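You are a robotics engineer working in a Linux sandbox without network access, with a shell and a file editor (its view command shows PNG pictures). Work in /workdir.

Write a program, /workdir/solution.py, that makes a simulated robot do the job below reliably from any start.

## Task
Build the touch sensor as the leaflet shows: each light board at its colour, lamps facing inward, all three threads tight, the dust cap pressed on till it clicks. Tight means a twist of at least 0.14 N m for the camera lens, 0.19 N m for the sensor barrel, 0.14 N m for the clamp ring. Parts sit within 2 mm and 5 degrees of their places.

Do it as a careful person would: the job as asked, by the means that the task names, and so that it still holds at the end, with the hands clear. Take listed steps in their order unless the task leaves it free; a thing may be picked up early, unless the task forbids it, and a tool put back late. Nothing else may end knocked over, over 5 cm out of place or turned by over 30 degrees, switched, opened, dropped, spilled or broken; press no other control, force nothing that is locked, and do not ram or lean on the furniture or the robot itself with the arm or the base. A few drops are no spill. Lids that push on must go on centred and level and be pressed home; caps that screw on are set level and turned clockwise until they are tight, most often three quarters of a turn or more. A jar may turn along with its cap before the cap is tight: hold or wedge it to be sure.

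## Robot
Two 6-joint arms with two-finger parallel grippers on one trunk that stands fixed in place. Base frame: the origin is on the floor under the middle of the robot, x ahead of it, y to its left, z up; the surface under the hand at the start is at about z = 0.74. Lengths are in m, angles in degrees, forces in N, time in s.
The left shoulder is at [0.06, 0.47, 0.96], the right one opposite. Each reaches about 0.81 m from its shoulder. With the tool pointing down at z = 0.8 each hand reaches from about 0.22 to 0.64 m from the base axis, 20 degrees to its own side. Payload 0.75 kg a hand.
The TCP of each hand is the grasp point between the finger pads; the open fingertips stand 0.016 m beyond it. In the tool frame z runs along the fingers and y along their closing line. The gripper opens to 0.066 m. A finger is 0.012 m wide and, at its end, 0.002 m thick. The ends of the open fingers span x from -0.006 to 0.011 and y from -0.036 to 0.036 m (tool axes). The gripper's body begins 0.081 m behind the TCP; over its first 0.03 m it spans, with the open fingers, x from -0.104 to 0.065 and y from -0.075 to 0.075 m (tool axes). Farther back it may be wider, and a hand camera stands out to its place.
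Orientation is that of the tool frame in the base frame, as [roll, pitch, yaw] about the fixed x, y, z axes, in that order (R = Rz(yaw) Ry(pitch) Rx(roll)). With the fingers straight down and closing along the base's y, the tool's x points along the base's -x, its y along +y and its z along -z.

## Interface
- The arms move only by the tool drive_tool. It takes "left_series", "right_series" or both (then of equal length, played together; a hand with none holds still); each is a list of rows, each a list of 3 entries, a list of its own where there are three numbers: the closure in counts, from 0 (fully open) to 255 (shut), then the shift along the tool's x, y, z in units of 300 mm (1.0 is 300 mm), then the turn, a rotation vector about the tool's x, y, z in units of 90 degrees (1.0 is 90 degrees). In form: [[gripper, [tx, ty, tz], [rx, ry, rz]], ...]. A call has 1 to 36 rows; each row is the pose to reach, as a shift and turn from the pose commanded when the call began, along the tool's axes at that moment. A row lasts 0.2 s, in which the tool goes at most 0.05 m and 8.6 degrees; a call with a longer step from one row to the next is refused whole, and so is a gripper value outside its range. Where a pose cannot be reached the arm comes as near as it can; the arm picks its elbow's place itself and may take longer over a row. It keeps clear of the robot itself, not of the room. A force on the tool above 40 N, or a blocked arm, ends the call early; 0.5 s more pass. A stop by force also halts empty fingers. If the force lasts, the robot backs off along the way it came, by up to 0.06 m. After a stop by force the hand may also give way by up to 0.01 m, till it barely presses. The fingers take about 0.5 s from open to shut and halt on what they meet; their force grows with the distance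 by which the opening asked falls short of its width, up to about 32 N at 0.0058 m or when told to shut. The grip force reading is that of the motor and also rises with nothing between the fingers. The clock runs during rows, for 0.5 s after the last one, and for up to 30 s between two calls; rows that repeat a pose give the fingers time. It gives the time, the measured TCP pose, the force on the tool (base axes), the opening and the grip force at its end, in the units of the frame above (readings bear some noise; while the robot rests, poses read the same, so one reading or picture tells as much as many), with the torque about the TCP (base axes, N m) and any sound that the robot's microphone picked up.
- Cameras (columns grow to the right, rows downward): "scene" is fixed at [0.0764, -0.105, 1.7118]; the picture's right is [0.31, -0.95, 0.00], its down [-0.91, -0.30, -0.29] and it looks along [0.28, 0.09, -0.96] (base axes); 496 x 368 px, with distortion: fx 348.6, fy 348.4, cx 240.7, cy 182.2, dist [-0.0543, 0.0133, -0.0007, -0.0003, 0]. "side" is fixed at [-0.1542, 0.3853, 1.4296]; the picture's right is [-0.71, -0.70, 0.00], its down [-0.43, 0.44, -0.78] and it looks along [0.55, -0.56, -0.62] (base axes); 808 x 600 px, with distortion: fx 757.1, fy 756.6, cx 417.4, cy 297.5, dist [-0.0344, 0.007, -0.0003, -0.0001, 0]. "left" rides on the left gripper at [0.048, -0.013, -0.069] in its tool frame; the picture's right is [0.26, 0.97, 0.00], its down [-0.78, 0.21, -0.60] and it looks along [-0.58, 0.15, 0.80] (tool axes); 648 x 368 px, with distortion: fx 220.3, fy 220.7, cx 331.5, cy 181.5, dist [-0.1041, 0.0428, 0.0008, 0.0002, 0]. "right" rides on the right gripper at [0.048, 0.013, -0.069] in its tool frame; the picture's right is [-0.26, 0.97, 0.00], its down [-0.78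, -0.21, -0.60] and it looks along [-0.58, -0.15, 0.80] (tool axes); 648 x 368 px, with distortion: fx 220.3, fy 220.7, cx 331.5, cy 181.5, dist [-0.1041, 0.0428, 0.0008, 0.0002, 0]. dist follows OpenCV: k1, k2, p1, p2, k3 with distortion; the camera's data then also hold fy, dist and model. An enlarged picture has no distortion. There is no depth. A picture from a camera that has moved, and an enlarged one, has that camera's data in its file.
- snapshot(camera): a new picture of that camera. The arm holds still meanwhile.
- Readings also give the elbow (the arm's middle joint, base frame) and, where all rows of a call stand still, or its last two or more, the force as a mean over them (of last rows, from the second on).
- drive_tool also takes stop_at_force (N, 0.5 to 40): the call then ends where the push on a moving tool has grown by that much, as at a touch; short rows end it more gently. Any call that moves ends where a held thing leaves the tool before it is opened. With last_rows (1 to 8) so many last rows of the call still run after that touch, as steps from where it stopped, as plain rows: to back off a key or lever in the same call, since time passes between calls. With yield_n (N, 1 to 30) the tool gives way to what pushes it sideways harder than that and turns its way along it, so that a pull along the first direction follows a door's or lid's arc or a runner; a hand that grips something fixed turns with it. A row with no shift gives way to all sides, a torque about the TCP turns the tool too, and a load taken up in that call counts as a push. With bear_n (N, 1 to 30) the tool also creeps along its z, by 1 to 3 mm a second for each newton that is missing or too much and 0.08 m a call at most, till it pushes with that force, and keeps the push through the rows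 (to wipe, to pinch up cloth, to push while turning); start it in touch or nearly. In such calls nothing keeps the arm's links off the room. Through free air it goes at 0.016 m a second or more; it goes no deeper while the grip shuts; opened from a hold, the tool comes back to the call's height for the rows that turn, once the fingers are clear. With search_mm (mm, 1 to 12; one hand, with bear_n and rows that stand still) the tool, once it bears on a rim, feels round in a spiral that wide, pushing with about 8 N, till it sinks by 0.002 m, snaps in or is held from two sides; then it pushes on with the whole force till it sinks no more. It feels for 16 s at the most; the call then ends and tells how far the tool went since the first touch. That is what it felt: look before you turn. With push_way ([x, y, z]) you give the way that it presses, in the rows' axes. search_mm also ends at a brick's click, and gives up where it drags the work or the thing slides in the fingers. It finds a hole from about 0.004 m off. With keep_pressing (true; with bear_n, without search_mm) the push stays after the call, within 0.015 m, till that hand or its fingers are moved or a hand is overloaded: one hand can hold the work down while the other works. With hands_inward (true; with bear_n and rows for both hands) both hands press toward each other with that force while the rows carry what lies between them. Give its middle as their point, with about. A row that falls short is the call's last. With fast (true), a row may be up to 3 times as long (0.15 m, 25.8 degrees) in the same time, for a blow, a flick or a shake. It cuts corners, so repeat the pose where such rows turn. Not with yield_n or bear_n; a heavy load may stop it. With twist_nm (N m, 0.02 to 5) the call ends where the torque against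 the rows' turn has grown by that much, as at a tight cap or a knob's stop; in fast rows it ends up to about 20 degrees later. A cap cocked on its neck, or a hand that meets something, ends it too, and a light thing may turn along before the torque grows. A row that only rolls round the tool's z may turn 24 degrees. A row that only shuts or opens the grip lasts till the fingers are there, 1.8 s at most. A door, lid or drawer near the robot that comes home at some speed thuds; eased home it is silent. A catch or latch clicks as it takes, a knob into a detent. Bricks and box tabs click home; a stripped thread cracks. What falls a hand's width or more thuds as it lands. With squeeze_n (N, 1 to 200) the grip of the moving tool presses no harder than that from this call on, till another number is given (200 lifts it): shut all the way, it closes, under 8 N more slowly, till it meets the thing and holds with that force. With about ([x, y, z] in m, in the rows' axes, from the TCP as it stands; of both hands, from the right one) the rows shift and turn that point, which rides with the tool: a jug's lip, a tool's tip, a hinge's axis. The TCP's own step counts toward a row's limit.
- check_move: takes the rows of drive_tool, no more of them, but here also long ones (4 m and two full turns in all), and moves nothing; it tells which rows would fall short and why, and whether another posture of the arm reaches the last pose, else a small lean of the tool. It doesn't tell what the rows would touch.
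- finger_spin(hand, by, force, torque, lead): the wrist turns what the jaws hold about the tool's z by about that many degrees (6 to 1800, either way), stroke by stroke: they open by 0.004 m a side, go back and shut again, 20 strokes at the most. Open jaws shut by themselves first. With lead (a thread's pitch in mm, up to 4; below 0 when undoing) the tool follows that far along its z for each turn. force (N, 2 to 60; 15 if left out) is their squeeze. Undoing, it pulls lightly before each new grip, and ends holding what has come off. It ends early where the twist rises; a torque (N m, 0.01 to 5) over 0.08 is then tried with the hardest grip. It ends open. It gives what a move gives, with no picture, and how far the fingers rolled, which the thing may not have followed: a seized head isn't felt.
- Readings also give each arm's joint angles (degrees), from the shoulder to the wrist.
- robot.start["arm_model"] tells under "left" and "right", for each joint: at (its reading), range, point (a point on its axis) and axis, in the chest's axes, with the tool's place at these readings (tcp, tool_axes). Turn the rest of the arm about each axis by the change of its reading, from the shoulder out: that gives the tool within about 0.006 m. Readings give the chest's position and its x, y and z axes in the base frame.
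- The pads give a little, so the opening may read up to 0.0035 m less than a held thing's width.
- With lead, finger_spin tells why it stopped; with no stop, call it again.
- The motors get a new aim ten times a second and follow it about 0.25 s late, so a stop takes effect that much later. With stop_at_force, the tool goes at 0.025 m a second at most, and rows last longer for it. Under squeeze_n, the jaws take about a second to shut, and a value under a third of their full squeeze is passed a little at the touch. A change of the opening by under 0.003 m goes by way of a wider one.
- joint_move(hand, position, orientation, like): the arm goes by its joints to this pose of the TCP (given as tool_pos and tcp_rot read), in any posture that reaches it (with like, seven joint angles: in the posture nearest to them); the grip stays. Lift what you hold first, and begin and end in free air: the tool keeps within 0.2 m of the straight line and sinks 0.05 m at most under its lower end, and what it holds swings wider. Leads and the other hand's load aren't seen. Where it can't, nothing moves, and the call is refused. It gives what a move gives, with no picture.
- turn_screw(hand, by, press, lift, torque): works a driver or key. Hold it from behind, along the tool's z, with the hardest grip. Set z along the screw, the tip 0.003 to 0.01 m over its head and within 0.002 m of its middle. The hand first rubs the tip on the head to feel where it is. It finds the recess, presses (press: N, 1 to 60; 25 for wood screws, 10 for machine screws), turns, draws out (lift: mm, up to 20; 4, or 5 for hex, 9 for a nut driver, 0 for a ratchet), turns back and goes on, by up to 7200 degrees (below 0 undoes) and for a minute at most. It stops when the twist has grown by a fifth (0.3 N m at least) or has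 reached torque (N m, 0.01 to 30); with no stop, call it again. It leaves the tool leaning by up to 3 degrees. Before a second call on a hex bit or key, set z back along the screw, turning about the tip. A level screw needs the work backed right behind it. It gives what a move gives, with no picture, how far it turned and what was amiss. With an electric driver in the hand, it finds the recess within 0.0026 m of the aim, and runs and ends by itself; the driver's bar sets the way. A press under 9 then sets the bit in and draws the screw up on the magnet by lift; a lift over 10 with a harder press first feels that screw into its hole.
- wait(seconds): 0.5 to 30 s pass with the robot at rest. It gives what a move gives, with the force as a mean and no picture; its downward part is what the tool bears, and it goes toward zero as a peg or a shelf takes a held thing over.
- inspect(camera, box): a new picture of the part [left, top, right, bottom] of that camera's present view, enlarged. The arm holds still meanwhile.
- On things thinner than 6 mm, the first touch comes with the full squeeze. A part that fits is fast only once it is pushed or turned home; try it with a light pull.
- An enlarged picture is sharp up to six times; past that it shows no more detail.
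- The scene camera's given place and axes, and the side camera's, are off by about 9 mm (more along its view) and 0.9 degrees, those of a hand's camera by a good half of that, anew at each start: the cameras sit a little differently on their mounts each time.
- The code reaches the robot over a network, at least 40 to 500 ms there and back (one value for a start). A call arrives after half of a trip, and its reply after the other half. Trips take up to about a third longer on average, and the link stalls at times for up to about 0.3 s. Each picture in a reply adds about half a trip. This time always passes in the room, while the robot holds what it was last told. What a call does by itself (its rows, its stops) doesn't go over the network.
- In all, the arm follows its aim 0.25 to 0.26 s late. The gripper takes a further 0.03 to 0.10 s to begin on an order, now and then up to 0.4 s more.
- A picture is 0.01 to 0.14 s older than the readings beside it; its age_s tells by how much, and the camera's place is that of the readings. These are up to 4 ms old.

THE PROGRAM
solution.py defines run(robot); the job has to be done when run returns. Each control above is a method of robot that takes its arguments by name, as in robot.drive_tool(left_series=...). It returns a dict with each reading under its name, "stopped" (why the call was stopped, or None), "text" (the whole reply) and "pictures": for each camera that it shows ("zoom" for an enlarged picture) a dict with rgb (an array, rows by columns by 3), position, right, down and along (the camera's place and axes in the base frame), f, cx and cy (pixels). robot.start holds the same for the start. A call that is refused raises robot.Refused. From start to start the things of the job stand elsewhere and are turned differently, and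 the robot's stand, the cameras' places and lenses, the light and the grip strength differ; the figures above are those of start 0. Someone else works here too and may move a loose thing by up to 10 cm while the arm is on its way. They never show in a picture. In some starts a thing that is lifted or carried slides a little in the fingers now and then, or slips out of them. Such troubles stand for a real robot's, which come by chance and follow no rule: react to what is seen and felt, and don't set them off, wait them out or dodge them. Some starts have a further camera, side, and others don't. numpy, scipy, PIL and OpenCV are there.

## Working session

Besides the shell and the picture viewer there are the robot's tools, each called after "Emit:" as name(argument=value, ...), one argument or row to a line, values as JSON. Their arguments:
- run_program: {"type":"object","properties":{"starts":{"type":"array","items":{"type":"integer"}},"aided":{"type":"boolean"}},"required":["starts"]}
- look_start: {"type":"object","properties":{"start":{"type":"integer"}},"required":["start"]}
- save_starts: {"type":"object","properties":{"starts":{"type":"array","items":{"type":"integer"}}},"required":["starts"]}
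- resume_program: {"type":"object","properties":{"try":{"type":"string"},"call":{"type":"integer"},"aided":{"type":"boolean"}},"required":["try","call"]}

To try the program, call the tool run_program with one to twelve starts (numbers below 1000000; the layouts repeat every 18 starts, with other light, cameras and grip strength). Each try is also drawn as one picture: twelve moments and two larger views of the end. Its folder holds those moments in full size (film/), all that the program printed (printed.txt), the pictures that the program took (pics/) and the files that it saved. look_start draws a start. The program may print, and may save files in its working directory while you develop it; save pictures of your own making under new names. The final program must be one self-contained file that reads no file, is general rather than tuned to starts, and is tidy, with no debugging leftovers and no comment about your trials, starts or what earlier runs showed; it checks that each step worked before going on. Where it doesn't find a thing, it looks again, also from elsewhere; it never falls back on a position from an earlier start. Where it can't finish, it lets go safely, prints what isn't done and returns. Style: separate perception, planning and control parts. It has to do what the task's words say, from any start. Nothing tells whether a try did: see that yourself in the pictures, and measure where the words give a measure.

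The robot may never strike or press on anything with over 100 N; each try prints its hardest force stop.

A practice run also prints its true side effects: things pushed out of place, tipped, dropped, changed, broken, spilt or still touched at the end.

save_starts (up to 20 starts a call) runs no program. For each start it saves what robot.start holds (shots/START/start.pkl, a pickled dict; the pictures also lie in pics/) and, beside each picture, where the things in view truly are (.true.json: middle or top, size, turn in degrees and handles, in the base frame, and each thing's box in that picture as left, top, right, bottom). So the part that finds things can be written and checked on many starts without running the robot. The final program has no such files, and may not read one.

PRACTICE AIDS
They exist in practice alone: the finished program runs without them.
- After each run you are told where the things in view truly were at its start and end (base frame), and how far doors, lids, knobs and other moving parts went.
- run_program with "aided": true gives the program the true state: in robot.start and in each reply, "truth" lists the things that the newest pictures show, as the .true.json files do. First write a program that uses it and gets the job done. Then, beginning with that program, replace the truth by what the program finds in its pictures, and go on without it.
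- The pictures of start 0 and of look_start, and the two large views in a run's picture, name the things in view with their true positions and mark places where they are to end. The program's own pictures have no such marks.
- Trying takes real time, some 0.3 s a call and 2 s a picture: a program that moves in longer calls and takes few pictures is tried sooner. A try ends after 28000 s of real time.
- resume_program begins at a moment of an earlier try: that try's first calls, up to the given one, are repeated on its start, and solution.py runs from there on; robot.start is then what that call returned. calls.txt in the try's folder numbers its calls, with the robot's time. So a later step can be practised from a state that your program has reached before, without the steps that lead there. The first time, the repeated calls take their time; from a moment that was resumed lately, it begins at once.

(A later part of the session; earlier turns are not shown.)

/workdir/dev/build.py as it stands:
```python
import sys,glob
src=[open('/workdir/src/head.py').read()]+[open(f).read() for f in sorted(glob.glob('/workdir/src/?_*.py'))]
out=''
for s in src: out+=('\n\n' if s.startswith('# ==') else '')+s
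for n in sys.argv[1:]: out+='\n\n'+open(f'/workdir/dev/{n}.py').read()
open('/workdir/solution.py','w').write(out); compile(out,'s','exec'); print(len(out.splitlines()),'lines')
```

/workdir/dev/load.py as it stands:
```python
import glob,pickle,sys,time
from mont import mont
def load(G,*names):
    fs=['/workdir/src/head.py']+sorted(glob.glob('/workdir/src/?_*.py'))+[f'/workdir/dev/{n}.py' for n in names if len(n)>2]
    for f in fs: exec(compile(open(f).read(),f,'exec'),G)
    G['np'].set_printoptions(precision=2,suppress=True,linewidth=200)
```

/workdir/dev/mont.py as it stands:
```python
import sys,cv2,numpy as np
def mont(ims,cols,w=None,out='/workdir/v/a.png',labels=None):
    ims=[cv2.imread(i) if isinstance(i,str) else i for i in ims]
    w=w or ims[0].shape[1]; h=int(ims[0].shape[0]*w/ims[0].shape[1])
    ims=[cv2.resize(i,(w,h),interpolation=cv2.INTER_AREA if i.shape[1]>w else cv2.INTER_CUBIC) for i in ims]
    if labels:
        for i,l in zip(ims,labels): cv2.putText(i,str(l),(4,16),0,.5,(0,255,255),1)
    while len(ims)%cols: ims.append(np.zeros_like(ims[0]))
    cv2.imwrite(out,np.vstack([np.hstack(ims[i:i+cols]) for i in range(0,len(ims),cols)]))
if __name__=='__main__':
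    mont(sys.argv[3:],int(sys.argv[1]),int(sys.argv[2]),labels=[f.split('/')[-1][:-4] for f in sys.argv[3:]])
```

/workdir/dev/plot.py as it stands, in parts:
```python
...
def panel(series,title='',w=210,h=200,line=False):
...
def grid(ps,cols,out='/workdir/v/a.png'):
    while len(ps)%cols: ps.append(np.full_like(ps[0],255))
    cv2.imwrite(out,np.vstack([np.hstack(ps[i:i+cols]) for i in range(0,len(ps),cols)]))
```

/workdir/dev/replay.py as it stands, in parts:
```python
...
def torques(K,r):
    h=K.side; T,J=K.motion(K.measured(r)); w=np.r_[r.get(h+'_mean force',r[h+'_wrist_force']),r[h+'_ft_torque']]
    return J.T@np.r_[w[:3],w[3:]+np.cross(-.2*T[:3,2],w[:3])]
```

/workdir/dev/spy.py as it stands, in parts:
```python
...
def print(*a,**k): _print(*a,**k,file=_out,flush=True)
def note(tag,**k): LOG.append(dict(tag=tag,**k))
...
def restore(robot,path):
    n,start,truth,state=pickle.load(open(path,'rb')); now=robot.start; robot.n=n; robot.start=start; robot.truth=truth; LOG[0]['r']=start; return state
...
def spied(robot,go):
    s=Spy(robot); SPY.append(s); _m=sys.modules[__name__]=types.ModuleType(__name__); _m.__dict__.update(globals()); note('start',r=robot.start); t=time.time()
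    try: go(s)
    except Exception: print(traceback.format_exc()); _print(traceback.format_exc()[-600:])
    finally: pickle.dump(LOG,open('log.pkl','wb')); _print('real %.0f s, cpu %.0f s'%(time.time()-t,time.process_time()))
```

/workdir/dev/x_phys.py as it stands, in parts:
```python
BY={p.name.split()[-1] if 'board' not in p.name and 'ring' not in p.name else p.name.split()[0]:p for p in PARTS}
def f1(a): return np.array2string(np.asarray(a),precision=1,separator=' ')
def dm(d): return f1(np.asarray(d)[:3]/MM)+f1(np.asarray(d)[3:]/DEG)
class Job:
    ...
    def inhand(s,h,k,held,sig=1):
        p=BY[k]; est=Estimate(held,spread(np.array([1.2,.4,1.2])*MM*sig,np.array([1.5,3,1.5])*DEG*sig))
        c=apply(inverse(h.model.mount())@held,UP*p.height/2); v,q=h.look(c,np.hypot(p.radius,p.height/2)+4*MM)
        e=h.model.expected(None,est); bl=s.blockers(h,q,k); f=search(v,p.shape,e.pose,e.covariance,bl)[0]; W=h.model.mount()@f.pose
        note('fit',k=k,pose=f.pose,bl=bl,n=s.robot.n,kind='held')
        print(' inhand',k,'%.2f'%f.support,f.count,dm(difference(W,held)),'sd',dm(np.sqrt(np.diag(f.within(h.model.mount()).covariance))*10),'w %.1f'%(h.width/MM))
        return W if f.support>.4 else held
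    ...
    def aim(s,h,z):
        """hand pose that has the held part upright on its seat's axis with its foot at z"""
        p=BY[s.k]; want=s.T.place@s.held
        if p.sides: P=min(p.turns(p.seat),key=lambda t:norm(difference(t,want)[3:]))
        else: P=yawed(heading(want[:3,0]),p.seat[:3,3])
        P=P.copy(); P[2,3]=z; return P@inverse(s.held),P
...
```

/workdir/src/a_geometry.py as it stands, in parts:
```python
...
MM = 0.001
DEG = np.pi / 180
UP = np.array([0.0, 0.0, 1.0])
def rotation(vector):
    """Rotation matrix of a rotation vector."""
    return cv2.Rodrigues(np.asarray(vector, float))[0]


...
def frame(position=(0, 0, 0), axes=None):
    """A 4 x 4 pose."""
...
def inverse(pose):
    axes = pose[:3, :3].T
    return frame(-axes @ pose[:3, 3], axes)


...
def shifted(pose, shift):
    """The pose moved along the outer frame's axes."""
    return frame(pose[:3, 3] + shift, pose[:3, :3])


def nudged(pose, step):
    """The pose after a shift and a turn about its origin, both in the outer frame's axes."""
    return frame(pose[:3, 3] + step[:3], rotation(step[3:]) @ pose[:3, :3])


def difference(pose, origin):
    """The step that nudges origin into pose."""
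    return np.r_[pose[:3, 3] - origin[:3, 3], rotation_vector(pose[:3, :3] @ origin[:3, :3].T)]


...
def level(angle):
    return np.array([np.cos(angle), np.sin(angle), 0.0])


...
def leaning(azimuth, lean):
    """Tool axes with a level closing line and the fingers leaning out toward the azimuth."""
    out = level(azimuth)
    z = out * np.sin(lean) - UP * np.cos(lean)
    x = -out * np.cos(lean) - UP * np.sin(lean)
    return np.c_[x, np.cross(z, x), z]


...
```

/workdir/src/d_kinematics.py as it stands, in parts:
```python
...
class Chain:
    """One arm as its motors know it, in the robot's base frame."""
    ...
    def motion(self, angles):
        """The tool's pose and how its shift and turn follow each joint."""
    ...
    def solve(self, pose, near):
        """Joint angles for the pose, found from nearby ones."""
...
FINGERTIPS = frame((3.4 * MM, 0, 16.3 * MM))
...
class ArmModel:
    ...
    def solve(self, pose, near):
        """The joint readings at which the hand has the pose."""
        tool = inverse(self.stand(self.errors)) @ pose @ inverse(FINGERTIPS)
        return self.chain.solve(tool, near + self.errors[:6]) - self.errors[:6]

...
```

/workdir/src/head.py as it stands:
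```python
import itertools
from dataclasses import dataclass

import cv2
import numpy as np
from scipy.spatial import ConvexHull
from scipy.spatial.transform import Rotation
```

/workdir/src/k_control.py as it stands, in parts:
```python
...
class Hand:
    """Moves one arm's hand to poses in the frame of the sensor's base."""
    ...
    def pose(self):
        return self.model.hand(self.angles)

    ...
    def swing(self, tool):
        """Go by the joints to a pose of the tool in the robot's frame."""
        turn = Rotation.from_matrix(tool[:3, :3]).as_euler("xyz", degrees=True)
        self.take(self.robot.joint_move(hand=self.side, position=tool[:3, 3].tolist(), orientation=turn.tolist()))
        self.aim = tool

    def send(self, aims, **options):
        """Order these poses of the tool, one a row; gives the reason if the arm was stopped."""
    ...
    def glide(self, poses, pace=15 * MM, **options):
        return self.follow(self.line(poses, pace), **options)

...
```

View /workdir/v/a.png

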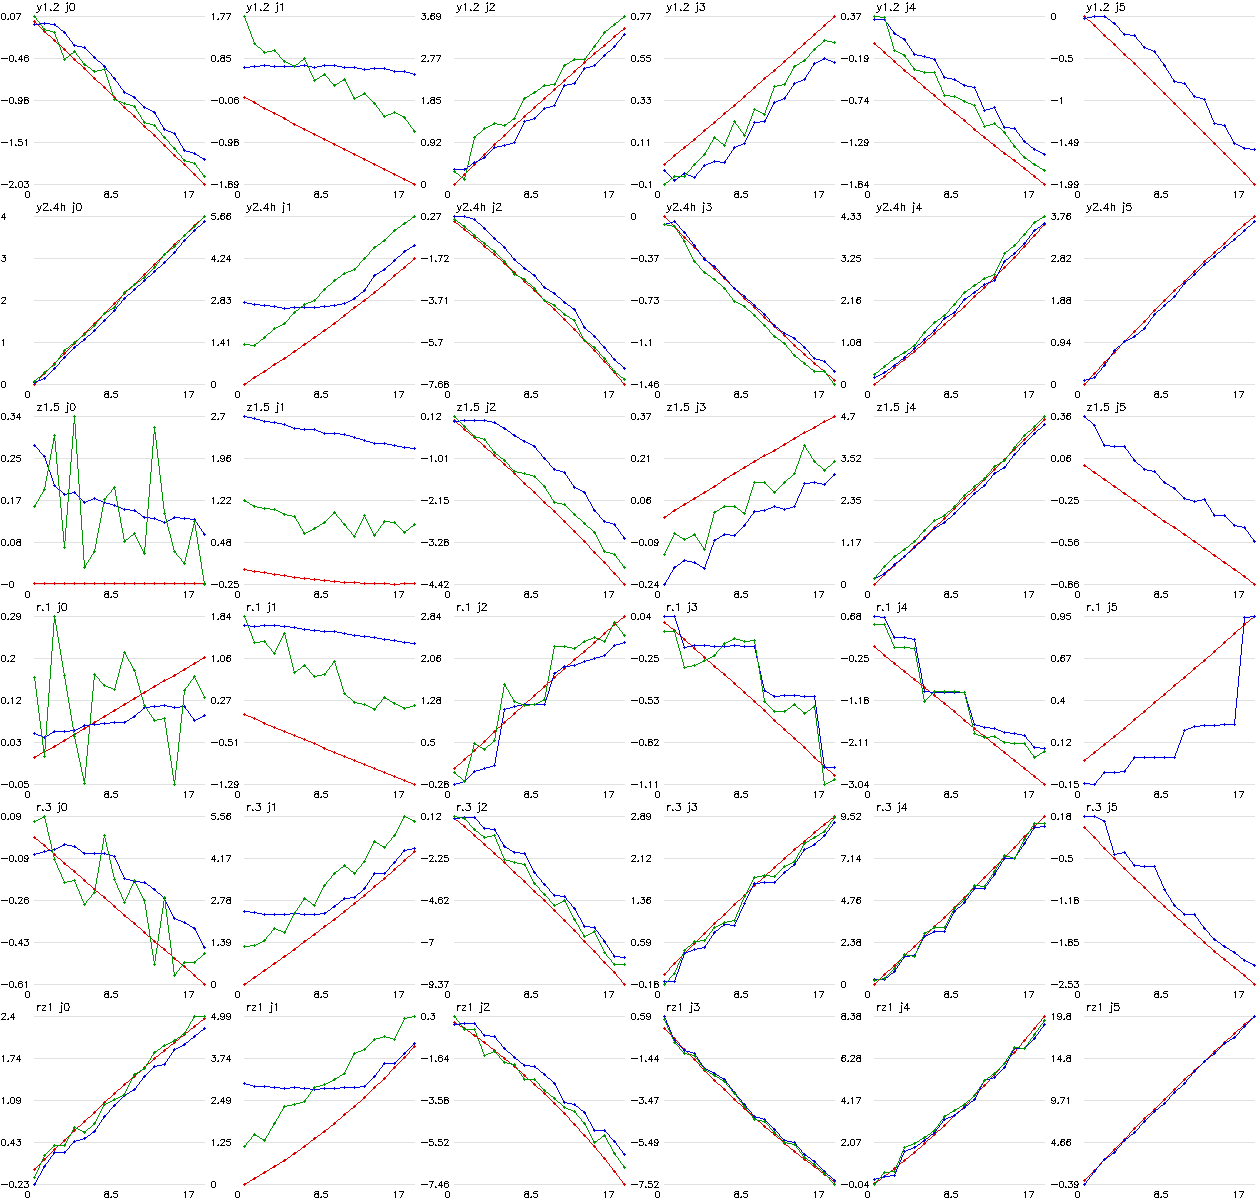

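```bash
cd /workdir; cat > /tmp/t.py <<'E'
import sys; sys.path.insert(0,'/workdir/dev')
from load import *; load(globals(),'replay'); from plot import *
L=pickle.load(open('runs/010_start4/log.pkl','rb')); s=pickle.load(open('shots/4/start.pkl','rb')); K=Chain(s,'left')
np.set_printoptions(precision=2)
for name in ('r.1','r.3'):
    E=[e for e in L if e['tag']==name]
    for e in E:
        q=e['q']['left']; C=e['cmd']['left']; o=K.solve(C,q); tq=torques(K,e['r'])
        eff=q.copy(); eff[3]-=tq[3]/.75*DEG; eff[4]-=(tq[4]/1.6+.1)*DEG; eff[5]-=(-.2 if name=='r.1' else .2)*DEG
        Ji=np.linalg.inv(K.motion(o)[1]); d=np.linalg.solve(Ji[3:,3:],(eff-o)[3:])
        Re=rotation(d)@C[:3,:3]
        print(name,Rotation.from_matrix(C[:3,:3]).as_euler('xyz',degrees=True),C[:3,3]*1000,'err',d/DEG,'eff',Rotation.from_matrix(Re).as_euler('xyz',degrees=True),np.round(Rotation.from_matrix(Re).as_rotvec()*100,1))
E
python3 /tmp/t.py
```

```text
r.1 [180.   25.1 180. ] [651.86 274.51 938.74] err [0.11 0.16 0.08] eff [ 179.88   24.94 -179.97] [ -0.1 270.6   0.3]
r.1 [180.   25.2 180. ] [651.86 274.51 938.74] err [0.12 0.26 0.08] eff [ 179.87   24.94 -179.98] [ -0.1 270.6   0.3]
r.1 [180.   25.3 180. ] [651.86 274.51 938.74] err [ 0.22  0.05 -0.02] eff [179.75  25.25 179.88] [  0.2 270.1   0.5]
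r.1 [180.   25.4 180. ] [651.86 274.51 938.74] err [ 0.21  0.16 -0.01] eff [179.77  25.24 179.89] [  0.1 270.1   0.5]
r.1 [180.   25.5 180. ] [651.86 274.51 938.74] err [0.17 0.26 0.  ] eff [179.81  25.24 179.92] [  0.1 270.1   0.4]
r.1 [180.   25.6 180. ] [651.86 274.51 938.74] err [-0.13 -0.16 -0.08] eff [-179.86   25.76  179.98] [  0.1 269.2  -0.3]
r.1 [180.   25.7 180. ] [651.86 274.51 938.74] err [-0.16  0.06 -0.01] eff [-179.82   25.64 -179.94] [ -0.1 269.4  -0.4]
r.1 [180.   25.8 180. ] [651.86 274.51 938.74] err [-0.2   0.17  0.  ] eff [-179.78   25.63 -179.91] [ -0.1 269.4  -0.5]
r.1 [180.   25.9 180. ] [651.86 274.51 938.74] err [-0.18  0.26 -0.01] eff [-179.8    25.64 -179.92] [ -0.1 269.4  -0.4]
r.1 [180.  26. 180.] [651.86 274.51 938.74] err [-0.19  0.35 -0.01] eff [-179.79   25.65 -179.92] [ -0.1 269.4  -0.4]
r.1 [180.   26.1 180. ] [651.86 274.51 938.74] err [-0.04 -0.08 -0.14] eff [-179.96   26.18  179.88] [  0.3 268.5  -0.2]
r.1 [180.   26.2 180. ] [651.86 274.51 938.74] err [-0.   -0.04 -0.15] eff [-180.     26.24  179.85] [  0.4 268.4  -0.1]
r.1 [180.   26.3 180. ] [651.86 274.51 938.74] err [ 0.    0.07 -0.15] eff [180.    26.23 179.85] [  0.4 268.4  -0.1]
r.1 [180.   26.4 180. ] [651.86 274.51 938.74] err [-0.08  0.12 -0.15] eff [-179.91   26.28  179.89] [  0.3 268.3  -0.3]
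r.1 [180.   26.5 180. ] [651.86 274.51 938.74] err [-0.02  0.2  -0.17] eff [-179.98   26.3   179.84] [  0.4 268.3  -0.1]
r.1 [180.   26.6 180. ] [651.86 274.51 938.74] err [-0.07  0.3  -0.15] eff [-179.92   26.3   179.88] [  0.3 268.3  -0.2]
r.1 [180.   26.7 180. ] [651.86 274.51 938.74] err [0.06 0.1  0.23] eff [ 179.93   26.6  -179.81] [ -0.5 267.7   0.3]
r.1 [180.   26.8 180. ] [651.86 274.51 938.74] err [0.06 0.28 0.27] eff [ 179.94   26.52 -179.76] [ -0.6 267.9   0.3]
r.3 [180.   26.5 180. ] [651.86 274.51 938.74] err [ 0.19 -0.01 -0.07] eff [179.78  26.51 179.83] [  0.3 267.9   0.4]
r.3 [180.   26.2 180. ] [651.86 274.51 938.74] err [ 0.04 -0.21  0.02] eff [179.96  26.41 180.  ] [ -0.  268.1   0.1]
r.3 [180.   25.9 180. ] [651.86 274.51 938.74] err [-0.21 -0.1   0.19] eff [-179.77   26.   -179.71] [ -0.6 268.8  -0.4]
r.3 [180.   25.6 180. ] [651.86 274.51 938.74] err [ 0.02 -0.01 -0.12] eff [179.98  25.61 179.87] [  0.3 269.5  -0. ]
r.3 [180.   25.3 180. ] [651.86 274.51 938.74] err [-0.03 -0.34 -0.1 ] eff [-179.97   25.64  179.92] [  0.2 269.4  -0.1]
r.3 [180.  25. 180.] [651.86 274.51 938.74] err [ 0.08  0.02 -0.01] eff [179.91  24.98 179.95] [  0.1 270.6   0.2]
r.3 [180.   24.7 180. ] [651.86 274.51 938.74] err [ 0.05 -0.1   0.06] eff [ 179.94   24.8  -179.96] [ -0.1 270.9   0.2]
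r.3 [180.   24.4 180. ] [651.86 274.51 938.74] err [ 0.02 -0.4   0.07] eff [ 179.98   24.8  -179.94] [ -0.2 270.9   0.1]
r.3 [180.   24.1 180. ] [651.86 274.51 938.74] err [-0.04 -0.08  0.04] eff [-179.96   24.18 -179.95] [ -0.1 272.   -0.1]
r.3 [180.   23.8 180. ] [651.86 274.51 938.74] err [-0.16 -0.04 -0.01] eff [-179.83   23.84 -179.94] [ -0.1 272.5  -0.4]
r.3 [180.   23.5 180. ] [651.86 274.51 938.74] err [-0.    0.02 -0.01] eff [-180.     23.48  179.99] [  0.  273.2  -0. ]
r.3 [180.   23.2 180. ] [651.86 274.51 938.74] err [-0.   -0.33 -0.03] eff [-180.     23.53  179.97] [  0.1 273.1  -0. ]
r.3 [180.   22.9 180. ] [651.86 274.51 938.74] err [ 0.06 -0.18 -0.06] eff [179.93  23.08 179.91] [  0.2 273.9   0.1]
r.3 [180.   22.6 180. ] [651.86 274.51 938.74] err [ 0.21 -0.06 -0.09] eff [179.78  22.66 179.83] [  0.3 274.6   0.5]
r.3 [180.   22.3 180. ] [651.86 274.51 938.74] err [-0.08 -0.33 -0.09] eff [-179.91   22.63  179.94] [  0.2 274.7  -0.2]
r.3 [180.  22. 180.] [651.86 274.51 938.74] err [ 0.03 -0.15 -0.02] eff [179.97  22.15 179.96] [  0.1 275.5   0.1]
r.3 [180.   21.7 180. ] [651.86 274.51 938.74] err [ 0.12 -0.02  0.01] eff [179.87  21.72 179.97] [  0.  276.3   0.3]
r.3 [180.   21.4 180. ] [651.86 274.51 938.74] err [-0.1  -0.22  0.02] eff [-179.89   21.62 -179.94] [ -0.1 276.4  -0.2]
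```

```bash
cd /workdir; cat > dev/x_2.py <<'E'
def run(robot): spied(robot,go)
def go(robot):
    h=Hand(robot,'left'); K=h.chain; R=leaning(-10*DEG,22*DEG); M=frame(K.shoulder+.56*level(-30*DEG)+[0,0,.16]+.2*R[:,2],R); h.swing(M)
    def rec(tag): note(tag,q=h.angles,aim=h.aim,tq=h.reading,t=h.reading['t'])
    step=np.r_[0,0,0,level(60*DEG)*.1*DEG]
    for name,opt in (('plain',{}),('jm',None),('yield',dict(yield_n=30)),('stop',dict(stop_at_force=40)),('fast',dict(fast=True)),('twist',dict(twist_nm=5)),('about',dict(about=[0,0,0]))):
        h.send([nudged(M,-30*step),nudged(M,-10*step),M])
        for i in range(16):
            A=nudged(M,step*(i+1))
            try:
                if opt is None: h.swing(A)
                else: st=h.send([A],**opt); st and print(name,st)
            except robot.Refused as e: print(name,e); break
            rec(name)
        print(name,h.reading['text'][:300].replace('\n',' | '))
    for i in range(12):
        h.send([nudged(M,-(30+(i//4)*7)*step),nudged(M,-(10+(i//4)*3.3)*step),M]); rec('repeat')
E
python3 dev/build.py spy x_2
```

```text
1105 lines
```

Emit:
run_program(
  starts=[4],
  aided=true,
)

```text
start 4: the program ran to its end; ended at 154 s after 132 calls; force stops 0; side effects: none; picture: runs/015_start4/film.png
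truly, at the start (base frame, m): camera module middle [0.615, 0.112, 0.751], turned 30.0 degrees; diffuser ring middle [0.522, 0.096, 0.746], turned -144.0 degrees; red light board middle [0.442, 0.102, 0.76], turned -90.0 degrees; green light board middle [0.442, 0.198, 0.76], turned -90.0 degrees; blue light board middle [0.442, 0.15, 0.76], turned -90.0 degrees; clear window middle [0.399, -0.222, 0.746], turned 9.0 degrees; gel dome middle [0.583, -0.205, 0.749], turned -76.0 degrees; camera lens middle [0.549, 0.206, 0.746], turned -63.0 degrees; sensor barrel middle [0.372, 0.163, 0.761], turned -130.0 degrees; clamp ring middle [0.523, -0.089, 0.749], turned -50.0 degrees; dust cap middle [0.474, -0.2, 0.749], turned -40.0 degrees; orange lead middle [0.446, 0.4, 0.743]; tennis ball middle [0.623, 0.255, 0.777], turned -90.0 degrees; orange plug middle [0.544, 0.358, 0.746], turned -90.0 degrees
truly, at the end (base frame, m): camera module middle [0.615, 0.112, 0.751], turned 30.0 degrees; diffuser ring middle [0.522, 0.096, 0.746], turned -144.0 degrees; red light board middle [0.442, 0.102, 0.76], turned -90.0 degrees; green light board middle [0.442, 0.198, 0.76], turned -90.0 degrees; blue light board middle [0.442, 0.15, 0.76], turned -90.0 degrees; clear window middle [0.399, -0.222, 0.746], turned 9.0 degrees; gel dome middle [0.583, -0.205, 0.749], turned -76.0 degrees; camera lens middle [0.549, 0.206, 0.746], turned -63.0 degrees; sensor barrel middle [0.372, 0.163, 0.761], turned -130.0 degrees; clamp ring middle [0.523, -0.089, 0.749], turned -50.0 degrees; dust cap middle [0.474, -0.2, 0.749], turned -40.0 degrees; tennis ball middle [0.623, 0.255, 0.777], turned -90.0 degrees; orange plug middle [0.544, 0.358, 0.746], turned -90.0 degrees; sensor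 leaflet middle [0.801, 0.011, 0.873], turned -95.0 degrees; orange plug middle [0.544, 0.442, 0.746], turned -90.0 degrees; orange lead middle [0.446, 0.4, 0.743]
real 120 s, cpu 1 s
```

```bash
cd /workdir; cut -c1-250 runs/015_start4/out.txt; cat > /tmp/t.py <<'E'
import sys; sys.path.insert(0,'/workdir/dev')
from load import *; load(globals(),'replay'); from plot import *
L=pickle.load(open(sys.argv[1]+'/log.pkl','rb')); K=Chain(L[0]['r'],'left'); ps=[]
for name in dict.fromkeys(e['tag'] for e in L if 'aim' in e):
    E=[e for e in L if e['tag']==name]; q=np.array([e['q'] for e in E]); o=np.array([K.solve(e['aim'],e['q']) for e in E]); n=np.arange(len(E)); print(name,np.diff([e['t'] for e in E]).mean().round(2))
    for j in range(6):
        b=o[0,j]; ps.append(panel([np.c_[n,(o[:,j]-b)/DEG],np.c_[n,(q[:,j]-b)/DEG]],f'{name} j{j}',h=140,line=True))
grid(ps,6)
E
python3 /tmp/t.py runs/015_start4
```

```text
plain t: 20.4 | left_tool_pos: [0.6163, 0.1783, 0.9245] | left_tcp_rot: [179.0, 19.4, 169.9] | left_wrist_force: [-28.3, 17.3, -5.3] | left_ft_torque: [-0.24, -0.23, -0.03] | left_grip_width: 0.066 | left_gripper_force: 0.1 | left_joint angles: [30.0
jm t: 39.5 | left_tool_pos: [0.6166, 0.1781, 0.9238] | left_tcp_rot: [179.0, 19.7, 169.7] | left_wrist_force: [-3.4, 2.6, 1.4] | left_ft_torque: [0.11, 0.07, 0.04] | left_grip_width: 0.066 | left_gripper_force: 0.0 | left_joint angles: [30.0, 49.1, 0
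yield t: 58.6 | left_tool_pos: [0.6171, 0.1779, 0.925] | left_tcp_rot: [179.3, 19.8, 170.0] | left_wrist_force: [-19.7, 11.7, -2.7] | left_ft_torque: [-0.18, -0.12, -0.03] | left_grip_width: 0.066 | left_gripper_force: 0.0 | left_joint angles: [30.0,
stop t: 77.5 | left_tool_pos: [0.6166, 0.1783, 0.9249] | left_tcp_rot: [179.3, 19.9, 170.0] | left_wrist_force: [-19.8, 11.9, -3.4] | left_ft_torque: [-0.19, -0.19, 0.02] | left_grip_width: 0.066 | left_gripper_force: 0.0 | left_joint angles: [30.0, 
fast t: 97.2 | left_tool_pos: [0.6166, 0.1781, 0.9242] | left_tcp_rot: [179.1, 19.7, 169.9] | left_wrist_force: [-19.7, 11.9, -2.1] | left_ft_torque: [-0.2, -0.11, -0.02] | left_grip_width: 0.066 | left_gripper_force: 0.1 | left_joint angles: [30.0, 
twist t: 116.2 | left_tool_pos: [0.6157, 0.1772, 0.9245] | left_tcp_rot: [179.2, 19.5, 169.7] | left_wrist_force: [-23.0, 12.8, -4.1] | left_ft_torque: [0.02, -0.07, 0.0] | left_grip_width: 0.066 | left_gripper_force: 0.0 | left_joint angles: [30.0, 
about t: 135.1 | left_tool_pos: [0.6167, 0.1784, 0.9245] | left_tcp_rot: [179.2, 20.0, 170.1] | left_wrist_force: [-22.8, 14.2, -2.1] | left_ft_torque: [-0.18, -0.18, 0.02] | left_grip_width: 0.066 | left_gripper_force: 0.1 | left_joint angles: [30.0
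plain 1.08
jm 1.09
yield 1.1
stop 1.08
fast 1.13
twist 1.09
about 1.09
repeat 1.53
```

View /workdir/v/a.png

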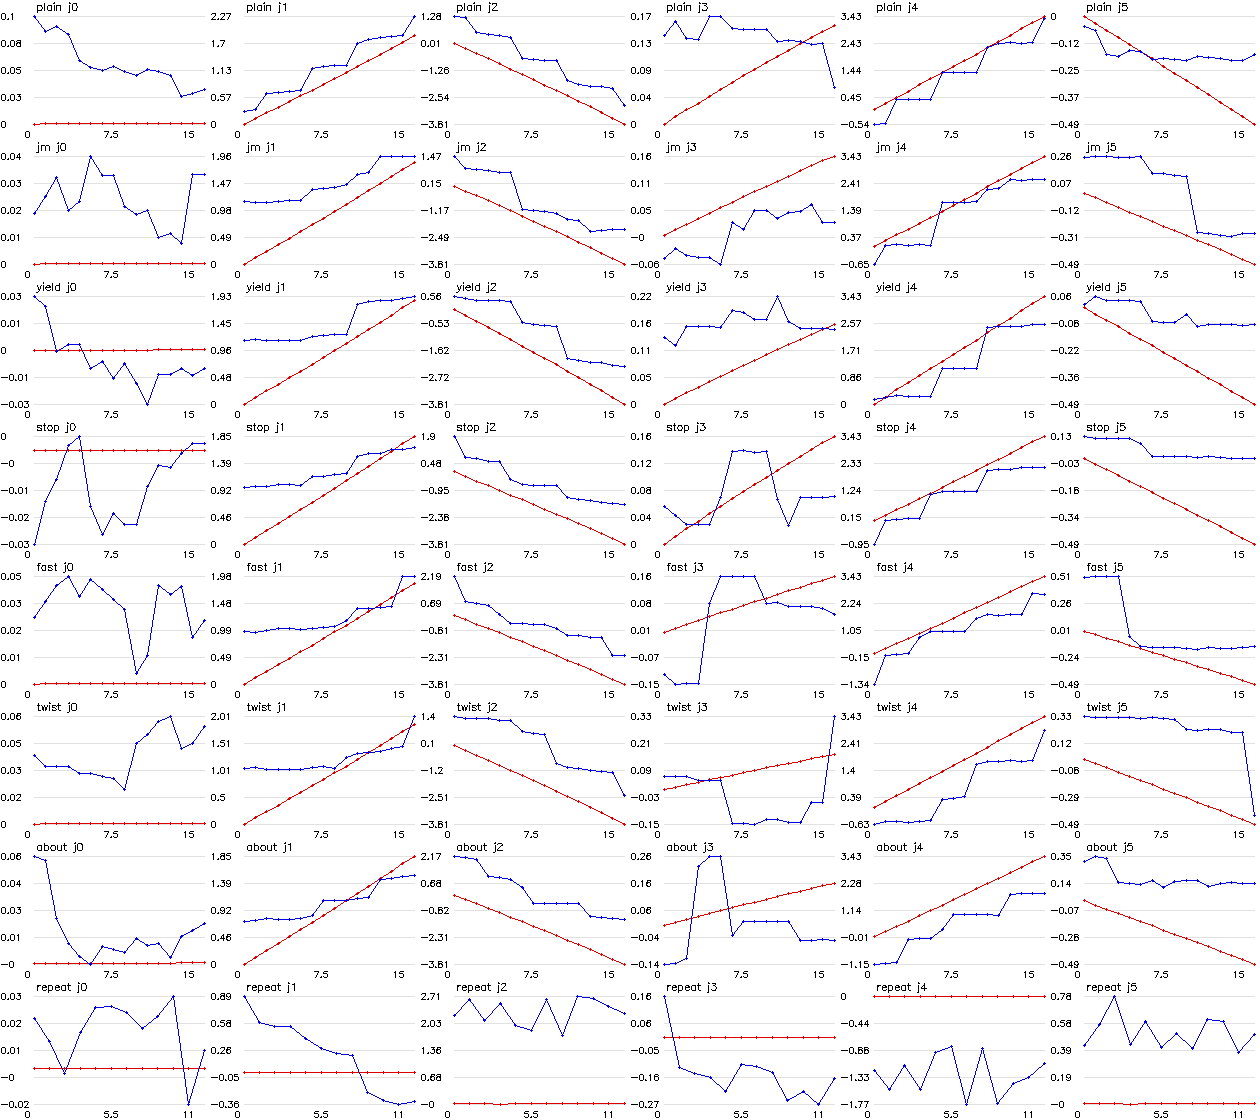

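```bash
cd /workdir; cat > /tmp/t.py <<'E'
import sys; sys.path.insert(0,'/workdir/dev')
from load import *; load(globals(),'replay')
L=pickle.load(open('runs/015_start4/log.pkl','rb')); K=Chain(L[0]['r'],'left'); np.set_printoptions(precision=2)
E=[e for e in L if e['tag']=='jm']; q=np.array([e['q'] for e in E]); o=np.array([K.solve(e['aim'],e['q']) for e in E])
for e,a,b in zip(E,q,o):
    R=Rotation.from_matrix(e['aim'][:3,:3]); print((a-o[0])[3:]/DEG,R.as_euler('xyz',degrees=True),R.as_euler('xyz')*100,R.as_quat()*100,R.as_matrix().T.ravel()*100)
E
python3 /tmp/t.py | sed 's/  */ /g'
```

```text
[-0.05 -0.65 0.25] [179.96 21.91 169.99] [314.09 38.23 296.68] [ 8.56 97.8 -1.63 18.93] [-91.37 16.13 -37.31 17.36 98.48 0.06 36.75 -6.42 -92.78]
[-0.03 0.05 0.26] [179.93 21.81 169.97] [314.03 38.07 296.66] [ 8.57 97.82 -1.59 18.85] [-91.42 16.17 -37.16 17.36 98.48 0.12 36.61 -6.34 -92.84]
[-0.04 0.07 0.26] [179.89 21.72 169.96] [313.97 37.91 296.63] [ 8.58 97.83 -1.55 18.78] [-91.48 16.2 -37. 17.37 98.48 0.18 36.47 -6.26 -92.9 ]
[-0.04 0.05 0.25] [179.85 21.62 169.95] [313.9 37.74 296.61] [ 8.58 97.85 -1.52 18.7 ] [-91.53 16.23 -36.85 17.37 98.48 0.24 36.33 -6.18 -92.96]
[-0.04 0.08 0.25] [179.82 21.53 169.93] [313.84 37.58 296.59] [ 8.59 97.86 -1.48 18.62] [-91.59 16.26 -36.7 17.37 98.48 0.3 36.19 -6.1 -93.02]
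[-0.06 0.03 0.26] [179.78 21.44 169.92] [313.77 37.41 296.56] [ 8.6 97.88 -1.45 18.54] [-91.65 16.29 -36.55 17.37 98.48 0.36 36.05 -6.02 -93.08]
[0.03 1.66 0.14] [179.74 21.34 169.91] [313.71 37.25 296.54] [ 8.6 97.89 -1.41 18.46] [-91.7 16.33 -36.39 17.37 98.48 0.42 35.91 -5.94 -93.14]
[0.01 1.67 0.14] [179.71 21.25 169.89] [313.65 37.08 296.52] [ 8.61 97.91 -1.37 18.39] [-91.76 16.36 -36.24 17.37 98.48 0.48 35.77 -5.86 -93.2 ]
[0.05 1.65 0.12] [179.67 21.15 169.88] [313.58 36.92 296.49] [ 8.62 97.92 -1.34 18.31] [-91.81 16.39 -36.09 17.37 98.48 0.54 35.63 -5.77 -93.26]
[0.05 1.73 0.12] [179.63 21.06 169.87] [313.52 36.76 296.47] [ 8.63 97.94 -1.3 18.23] [-91.86 16.42 -35.93 17.37 98.48 0.6 35.49 -5.69 -93.32]
[ 0.03 2.15 -0.27] [179.6 20.97 169.85] [313.46 36.59 296.45] [ 8.63 97.95 -1.26 18.15] [-91.92 16.45 -35.78 17.37 98.48 0.66 35.34 -5.61 -93.38]
[ 0.05 2.21 -0.28] [179.56 20.87 169.84] [313.39 36.43 296.43] [ 8.64 97.96 -1.23 18.08] [-91.97 16.48 -35.63 17.37 98.48 0.72 35.2 -5.53 -93.44]
[ 0.05 2.54 -0.3 ] [179.52 20.78 169.83] [313.33 36.26 296.4 ] [ 8.65 97.98 -1.19 18. ] [-92.03 16.51 -35.47 17.37 98.48 0.78 35.06 -5.45 -93.49]
[ 0.06 2.51 -0.3 ] [179.49 20.68 169.81] [313.27 36.1 296.38] [ 8.65 97.99 -1.16 17.92] [-92.08 16.54 -35.32 17.37 98.48 0.84 34.92 -5.37 -93.55]
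[ 0.03 2.53 -0.28] [179.45 20.59 169.8 ] [313.2 35.94 296.36] [ 8.66 98.01 -1.12 17.84] [-92.13 16.58 -35.17 17.37 98.47 0.9 34.78 -5.29 -93.61]
[ 0.03 2.53 -0.28] [179.42 20.5 169.79] [313.14 35.77 296.34] [ 8.67 98.02 -1.08 17.76] [-92.19 16.61 -35.01 17.38 98.47 0.95 34.64 -5.2 -93.67]
```

```bash
cd /workdir; cat > dev/x_2.py <<'E'
def run(robot): spied(robot,go)
def go(robot):
    h=Hand(robot,'left'); K=h.chain; R=leaning(-10*DEG,22*DEG); M=frame(K.shoulder+.56*level(-30*DEG)+[0,0,.16]+.2*R[:,2],R); h.swing(M); O=h.orders
    def rec(tag,A): note(tag,q=h.angles,aim=A,tq=h.reading,t=h.reading['t'])
    e=np.eye(6)*DEG
    def stir(A): return [A,A,K.pose(K.solve(A,O)-1.4*e[1])]
    pitch=np.r_[0,0,0,level(60*DEG)*.1*DEG]; y=np.r_[level(30*DEG)*.3*MM,0,0,0]
    for name,f,st in (('pitchS',lambda i:nudged(M,pitch*i),1),('y',lambda i:nudged(M,y*i),0),('yS',lambda i:nudged(M,y*i),1),('z',lambda i:shifted(M,-UP*.3*MM*i),0),
                      ('allS',lambda i:K.pose(O+.05*i*DEG*np.array([1,1,-1,1,1,1])),1),('all',lambda i:K.pose(O+.05*i*DEG*np.array([1,1,-1,1,1,1])),0)):
        h.swing(K.pose(O-4*e[1])); h.send([f(-40),f(-20),f(-6),f(0)])
        for i in range(20):
            A=f(i+1); h.send(stir(A) if st else [A]); rec(name,A)
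    h.swing(K.pose(O-4*e[1]))
    for i in range(12):
        h.send([nudged(M,-40*pitch),nudged(M,-20*pitch),nudged(M,-6*pitch)]); h.send(stir(M)); rec('repeat',M)
E
python3 dev/build.py spy x_2;  cat > dev/jplot.py <<'E'
import sys; sys.path.insert(0,'/workdir/dev')
from load import *; load(globals(),'replay'); from plot import *
L=pickle.load(open(sys.argv[1]+'/log.pkl','rb')); K=Chain(L[0]['r'],'left'); ps=[]
for name in dict.fromkeys(e['tag'] for e in L if 'aim' in e):
    E=[e for e in L if e['tag']==name]; q=np.array([e['q'] for e in E]); o=np.array([K.solve(e['aim'],e['q']) for e in E]); n=np.arange(len(E))
    for j in range(6):
        b=o[0,j]; ps.append(panel([np.c_[n,(o[:,j]-b)/DEG],np.c_[n,(q[:,j]-b)/DEG]],f'{name} j{j}',h=150,line=True))
grid(ps,6)
E
```

```text
1103 lines
```

Emit:
run_program(
  starts=[4],
  aided=true,
)

```text
start 4: the program ran to its end; ended at 213 s after 158 calls; force stops 0; side effects: none; picture: runs/016_start4/film.png
truly, at the start (base frame, m): camera module middle [0.615, 0.112, 0.751], turned 30.0 degrees; diffuser ring middle [0.522, 0.096, 0.746], turned -144.0 degrees; red light board middle [0.442, 0.102, 0.76], turned -90.0 degrees; green light board middle [0.442, 0.198, 0.76], turned -90.0 degrees; blue light board middle [0.442, 0.15, 0.76], turned -90.0 degrees; clear window middle [0.399, -0.222, 0.746], turned 9.0 degrees; gel dome middle [0.583, -0.205, 0.749], turned -76.0 degrees; camera lens middle [0.549, 0.206, 0.746], turned -63.0 degrees; sensor barrel middle [0.372, 0.163, 0.761], turned -130.0 degrees; clamp ring middle [0.523, -0.089, 0.749], turned -50.0 degrees; dust cap middle [0.474, -0.2, 0.749], turned -40.0 degrees; orange lead middle [0.446, 0.4, 0.743]; tennis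 ball middle [0.623, 0.255, 0.777], turned -90.0 degrees; orange plug middle [0.544, 0.358, 0.746], turned -90.0 degrees
truly, at the end (base frame, m): camera module middle [0.615, 0.112, 0.751], turned 30.0 degrees; diffuser ring middle [0.522, 0.096, 0.746], turned -144.0 degrees; red light board middle [0.442, 0.102, 0.76], turned -90.0 degrees; green light board middle [0.442, 0.198, 0.76], turned -90.0 degrees; blue light board middle [0.442, 0.15, 0.76], turned -90.0 degrees; clear window middle [0.399, -0.222, 0.746], turned 9.0 degrees; gel dome middle [0.583, -0.205, 0.749], turned -76.0 degrees; camera lens middle [0.549, 0.206, 0.746], turned -63.0 degrees; sensor barrel middle [0.372, 0.163, 0.761], turned -130.0 degrees; clamp ring middle [0.523, -0.089, 0.749], turned -50.0 degrees; dust cap middle [0.474, -0.2, 0.749], turned -40.0 degrees; tennis ball middle [0.623, 0.255, 0.777], turned -90.0 degrees; orange plug middle [0.544, 0.358, 0.746], turned -90.0 degrees; sensor leaflet middle [0.801, 0.011, 0.873], turned -95.0 degrees; orange plug middle [0.544, 0.442, 0.746], turned -90.0 degrees; orange lead middle [0.446, 0.4, 0.743]
real 171 s, cpu 1 s
```

```bash
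cd /workdir; python3 dev/jplot.py runs/016_start4
```

```text
(no output)
```

View /workdir/v/a.png

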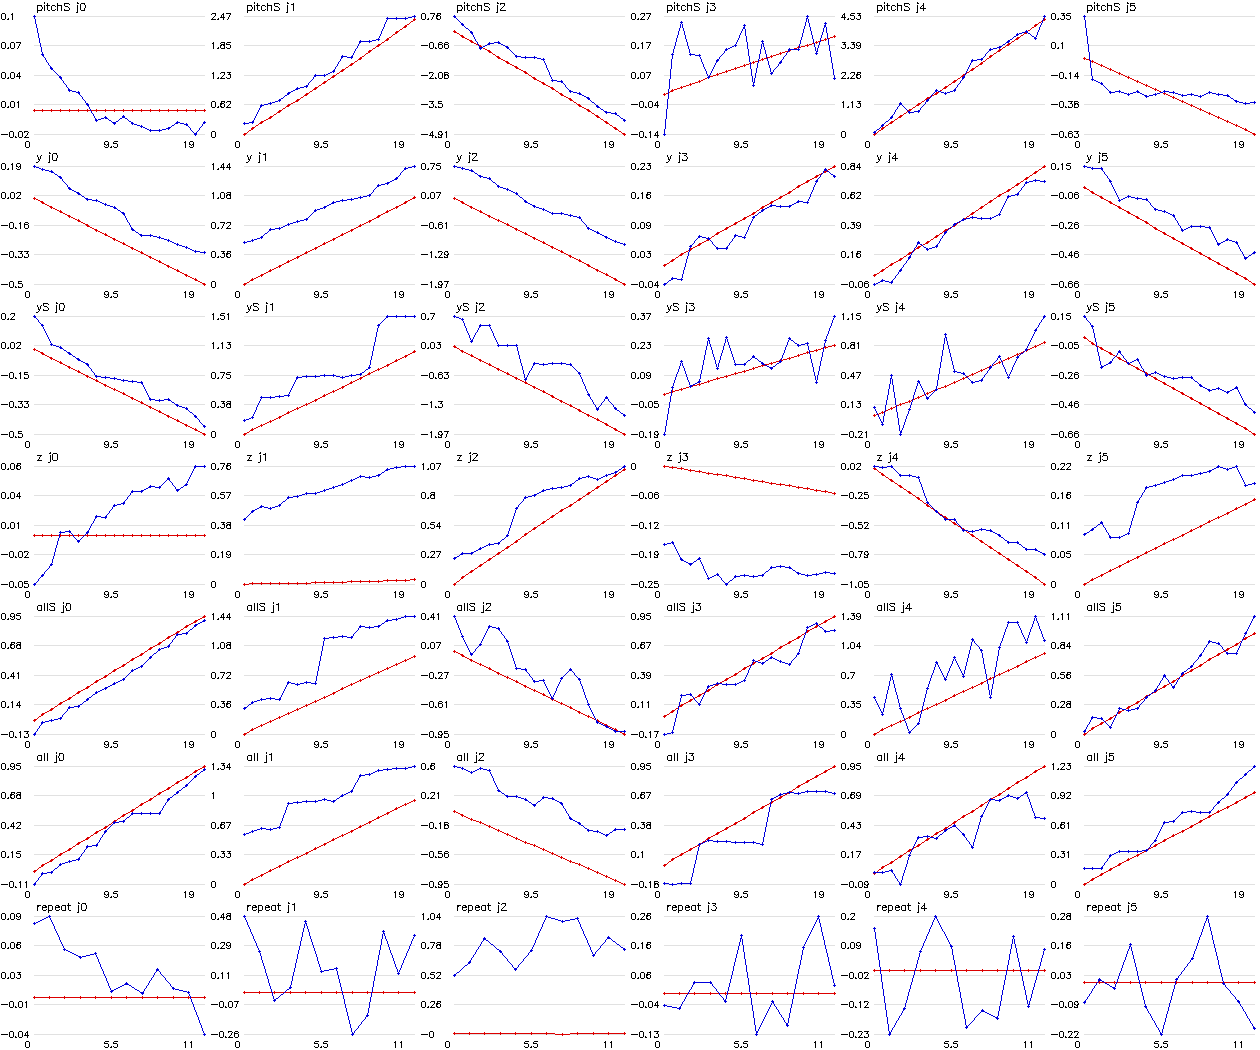

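```bash
cd /workdir; grep -n "^6[2-4]\b\|^ *6[2-4][ :.]" runs/014_start8/calls.txt | cut -c1-150; cat >> dev/x_phys.py <<'E'
    def show(s,h,tag=''):
        p=BY[s.k]; P=s.aim(h,0)[1]; d=difference(h.pose@s.held,P); r=h.reading
        print('  %s t %.0f'%(tag,r['t']),dm(d),'press',f1(h.press/MM),'F',f1(r[h.side+'_wrist_force']),'w %.1f'%(h.width/MM))
    def said(s,h):
        print('   TEXT',[l for l in h.reading['text'].split('\n') if not l.startswith(('left','right','t:','chest','truth'))])
    def down(s,h): return (h.pose[:3,:3].T@-UP).tolist()
E
cat > dev/x_1.py <<'E'
def go(robot):
    J=restore(robot,'/workdir/runs/014_start8/keep_mod.pkl'); h=J.H[J.active]; p=BY[J.k]
    for off in ([1.5,1],[-1,1.5],[0,0],[-2,-2]):
        h.swing(inverse(h.model.robot_pose)@J.aim(h,p.mouth+20*MM)[0]@inverse(FINGERTIPS))
        G=shifted(J.aim(h,p.mouth+2*MM)[0],np.r_[off,0]*MM); h.glide([G],pace=.004); J.show(h,'above')
        h.send([h.aim]*3,bear_n=6,search_mm=3,push_way=J.down(h)); J.show(h,'searched'); J.said(h)
        J.held=J.inhand(h,J.k,J.held); J.show(h,'seen')
        h.send([shifted(h.aim,UP*.01*i) for i in range(1,7)]); J.show(h,'up')
E
python3 dev/build.py spy x_cal x_phys x_1
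```

```text
62:62 125.5 s drive_tool
63:63 125.7 s inspect
64:64 127.6 s drive_tool
1230 lines
```

Emit:
resume_program(
  try="014_start8",
  call=63,
  aided=true,
)

```text
start 8: the program ran to its end; ended at 226 s after 20 calls; force stops 0; side effects: ts camera is still touched; picture: runs/017_start8/film.png
truly, at the start (base frame, m): camera module middle [0.35, -0.057, 0.751], turned 165.0 degrees; diffuser ring middle [0.586, -0.026, 0.746], turned 165.0 degrees; red light board middle [0.392, 0.102, 0.76], turned -90.0 degrees; green light board middle [0.392, 0.198, 0.76], turned -90.0 degrees; blue light board middle [0.392, 0.15, 0.76], turned -90.0 degrees; clear window middle [0.383, 0.044, 0.746], turned -87.0 degrees; gel dome middle [0.369, -0.238, 0.749], turned 180.0 degrees; camera lens middle [0.474, -0.229, 0.746], turned -177.0 degrees; sensor barrel middle [0.406, -0.152, 0.761], turned -76.0 degrees; clamp ring middle [0.55, 0.099, 0.749], turned -60.0 degrees; dust cap middle [0.521, -0.161, 0.749], turned 170.0 degrees; tennis ball middle [0.573, 0.255, 0.777], turned -90.0 degrees; orange plug middle [0.494, 0.358, 0.746], turned -90.0 degrees; orange lead middle [0.396, 0.4, 0.743]; orange plug middle [0.494, 0.442, 0.746], turned -90.0 degrees
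truly, at the end (base frame, m): camera module middle [0.492, 0.006, 0.791], turned 179.0 degrees; diffuser ring middle [0.586, -0.026, 0.746], turned 165.0 degrees; red light board middle [0.392, 0.102, 0.76], turned -90.0 degrees; green light board middle [0.392, 0.198, 0.76], turned -90.0 degrees; blue light board middle [0.392, 0.15, 0.76], turned -90.0 degrees; clear window middle [0.383, 0.044, 0.746], turned -87.0 degrees; gel dome middle [0.369, -0.238, 0.749], turned 180.0 degrees; camera lens middle [0.474, -0.229, 0.746], turned -177.0 degrees; sensor barrel middle [0.406, -0.152, 0.761], turned -76.0 degrees; clamp ring middle [0.55, 0.099, 0.749], turned -60.0 degrees; dust cap middle [0.521, -0.161, 0.749], turned 170.0 degrees; tennis ball middle [0.573, 0.255, 0.777], turned -90.0 degrees; sensor leaflet middle [0.766, 0.021, 0.873], turned -90.0 degrees; orange plug middle [0.494, 0.358, 0.746], turned -90.0 degrees; orange lead middle [0.396, 0.4, 0.743]; white cloth tray middle [0.558, -0.425, 0.757], turned -90.0 degrees
real 114 s, cpu 1 s
```

```bash
cd /workdir; cat $(ls -d runs/* | tail -1)/out.txt
```

```text
  above t 129 [ 1.4  2.  28.5][0.2 0.2 0.2] press [ 0.5 -0.5 -0.2] F [ 24.8 -21.7  -5. ] w 16.9
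  searched t 149 [ 8.9 -5.2 24.9][-3.  -1.9 -0.2] press [-6.1  8.  -2.4] F [-23.1  17.5  13.5] w 16.9
   TEXT ['the left tool went since the first touch: [0.0005, -0.0001, -0.0002]']
 inhand module 0.72 77 [ 0.2  0.  -0.2][-0.2  0.6 -0.3] sd [0.9 0.4 1.6][2.1 2.4 2.2] w 16.9
  seen t 149 [ 8.5 -6.7 25.5][-2.5 -1.9  0.1] press [-6.6  8.9 -3. ] F [-23.1  17.5  13.5] w 16.9
  up t 151 [ 4.6  7.7 38.9][0.7 0.4 0.8] press [ 2.2 -6.  43.4] F [ 1.4 -1.7 -7.9] w 16.9
  above t 154 [-1.1  1.9 27.4][ 0.2  0.1 -0.1] press [ 0.1 -0.2 -0.3] F [ 24.2 -20.3  -5.8] w 16.9
  searched t 174 [ 5.  -4.2 24.8][-3.4 -2.1  1.2] press [-3.3  2.9 11.1] F [-14.6  10.1  13.4] w 16.9
   TEXT ['the left tool went since the first touch: [-0.0014, 0.0013, -0.0002]']
 inhand module 0.72 74 [ 0.1  0.2 -0.1][-0.7  0.3 -0.3] sd [0.9 0.5 1.7][2.2 2.5 2.3] w 16.9
  seen t 174 [ 4.7 -5.4 25.5][-3.1 -2.5  1.9] press [-4.   3.7  9.2] F [-14.6  10.1  13.4] w 16.9
  up t 176 [-1.4  9.5 36.8][ 0.5 -0.1  1. ] press [ 6.1 -8.4 45.6] F [-3.   1.4 -7.6] w 16.9
  above t 180 [ 0.6 -0.3 28.4][-0.1 -0.1  0.1] press [-0.2  0.2 -0.7] F [ 26.5 -20.8  -6.4] w 16.9
  searched t 199 [ 7.7 -7.6 24.9][-3.2 -1.9 -0.5] press [-6.3  8.8 -2.4] F [-22.6  16.2  14.3] w 16.9
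   TEXT ['the left tool went since the first touch: [0.0005, 0.0, -0.0002]']
 inhand module 0.72 76 [0.  0.1 0. ][-0.5  0.3 -0.4] sd [0.9 0.5 1.6][2.2 2.5 2.3] w 16.9
  seen t 199 [ 7.7 -9.  25.5][-3.  -2.1  0. ] press [-4.3  8.2  0.7] F [-22.6  16.2  14.3] w 16.9
  up t 201 [ 2.   4.3 37.5][0.3 0.2 1. ] press [ 3.5 -4.4 44.8] F [-3.4  1.5 -7.3] w 16.9
  above t 204 [-2.9 -2.2 28.3][-0.2  0.1  0.3] press [0.1 0.1 0. ] F [ 25.1 -20.9  -5.3] w 16.9
  searched t 224 [ 1.7 -8.  24.8][-3.4 -2.6 -0.3] press [-1.6  2.2 12.9] F [-17.1  11.8  10.4] w 16.9
   TEXT ['the left tool went since the first touch: [-0.0026, 0.0012, -0.0003]']
 inhand module 0.73 73 [ 0.1 -0.  -0. ][ 0.2  0.6 -0.2] sd [1.  0.5 1.6][2.4 2.6 2.3] w 16.9
  seen t 224 [ 1.4 -9.2 25.3][-2.8 -2.2 -0.3] press [-2.4  3.4  9.8] F [-17.1  11.8  10.4] w 16.9
  up t 226 [-5.3  7.3 39.2][0.6 0.6 0.6] press [  9.  -10.5  43.1] F [ 0.8 -1.3 -7.7] w 16.9
```

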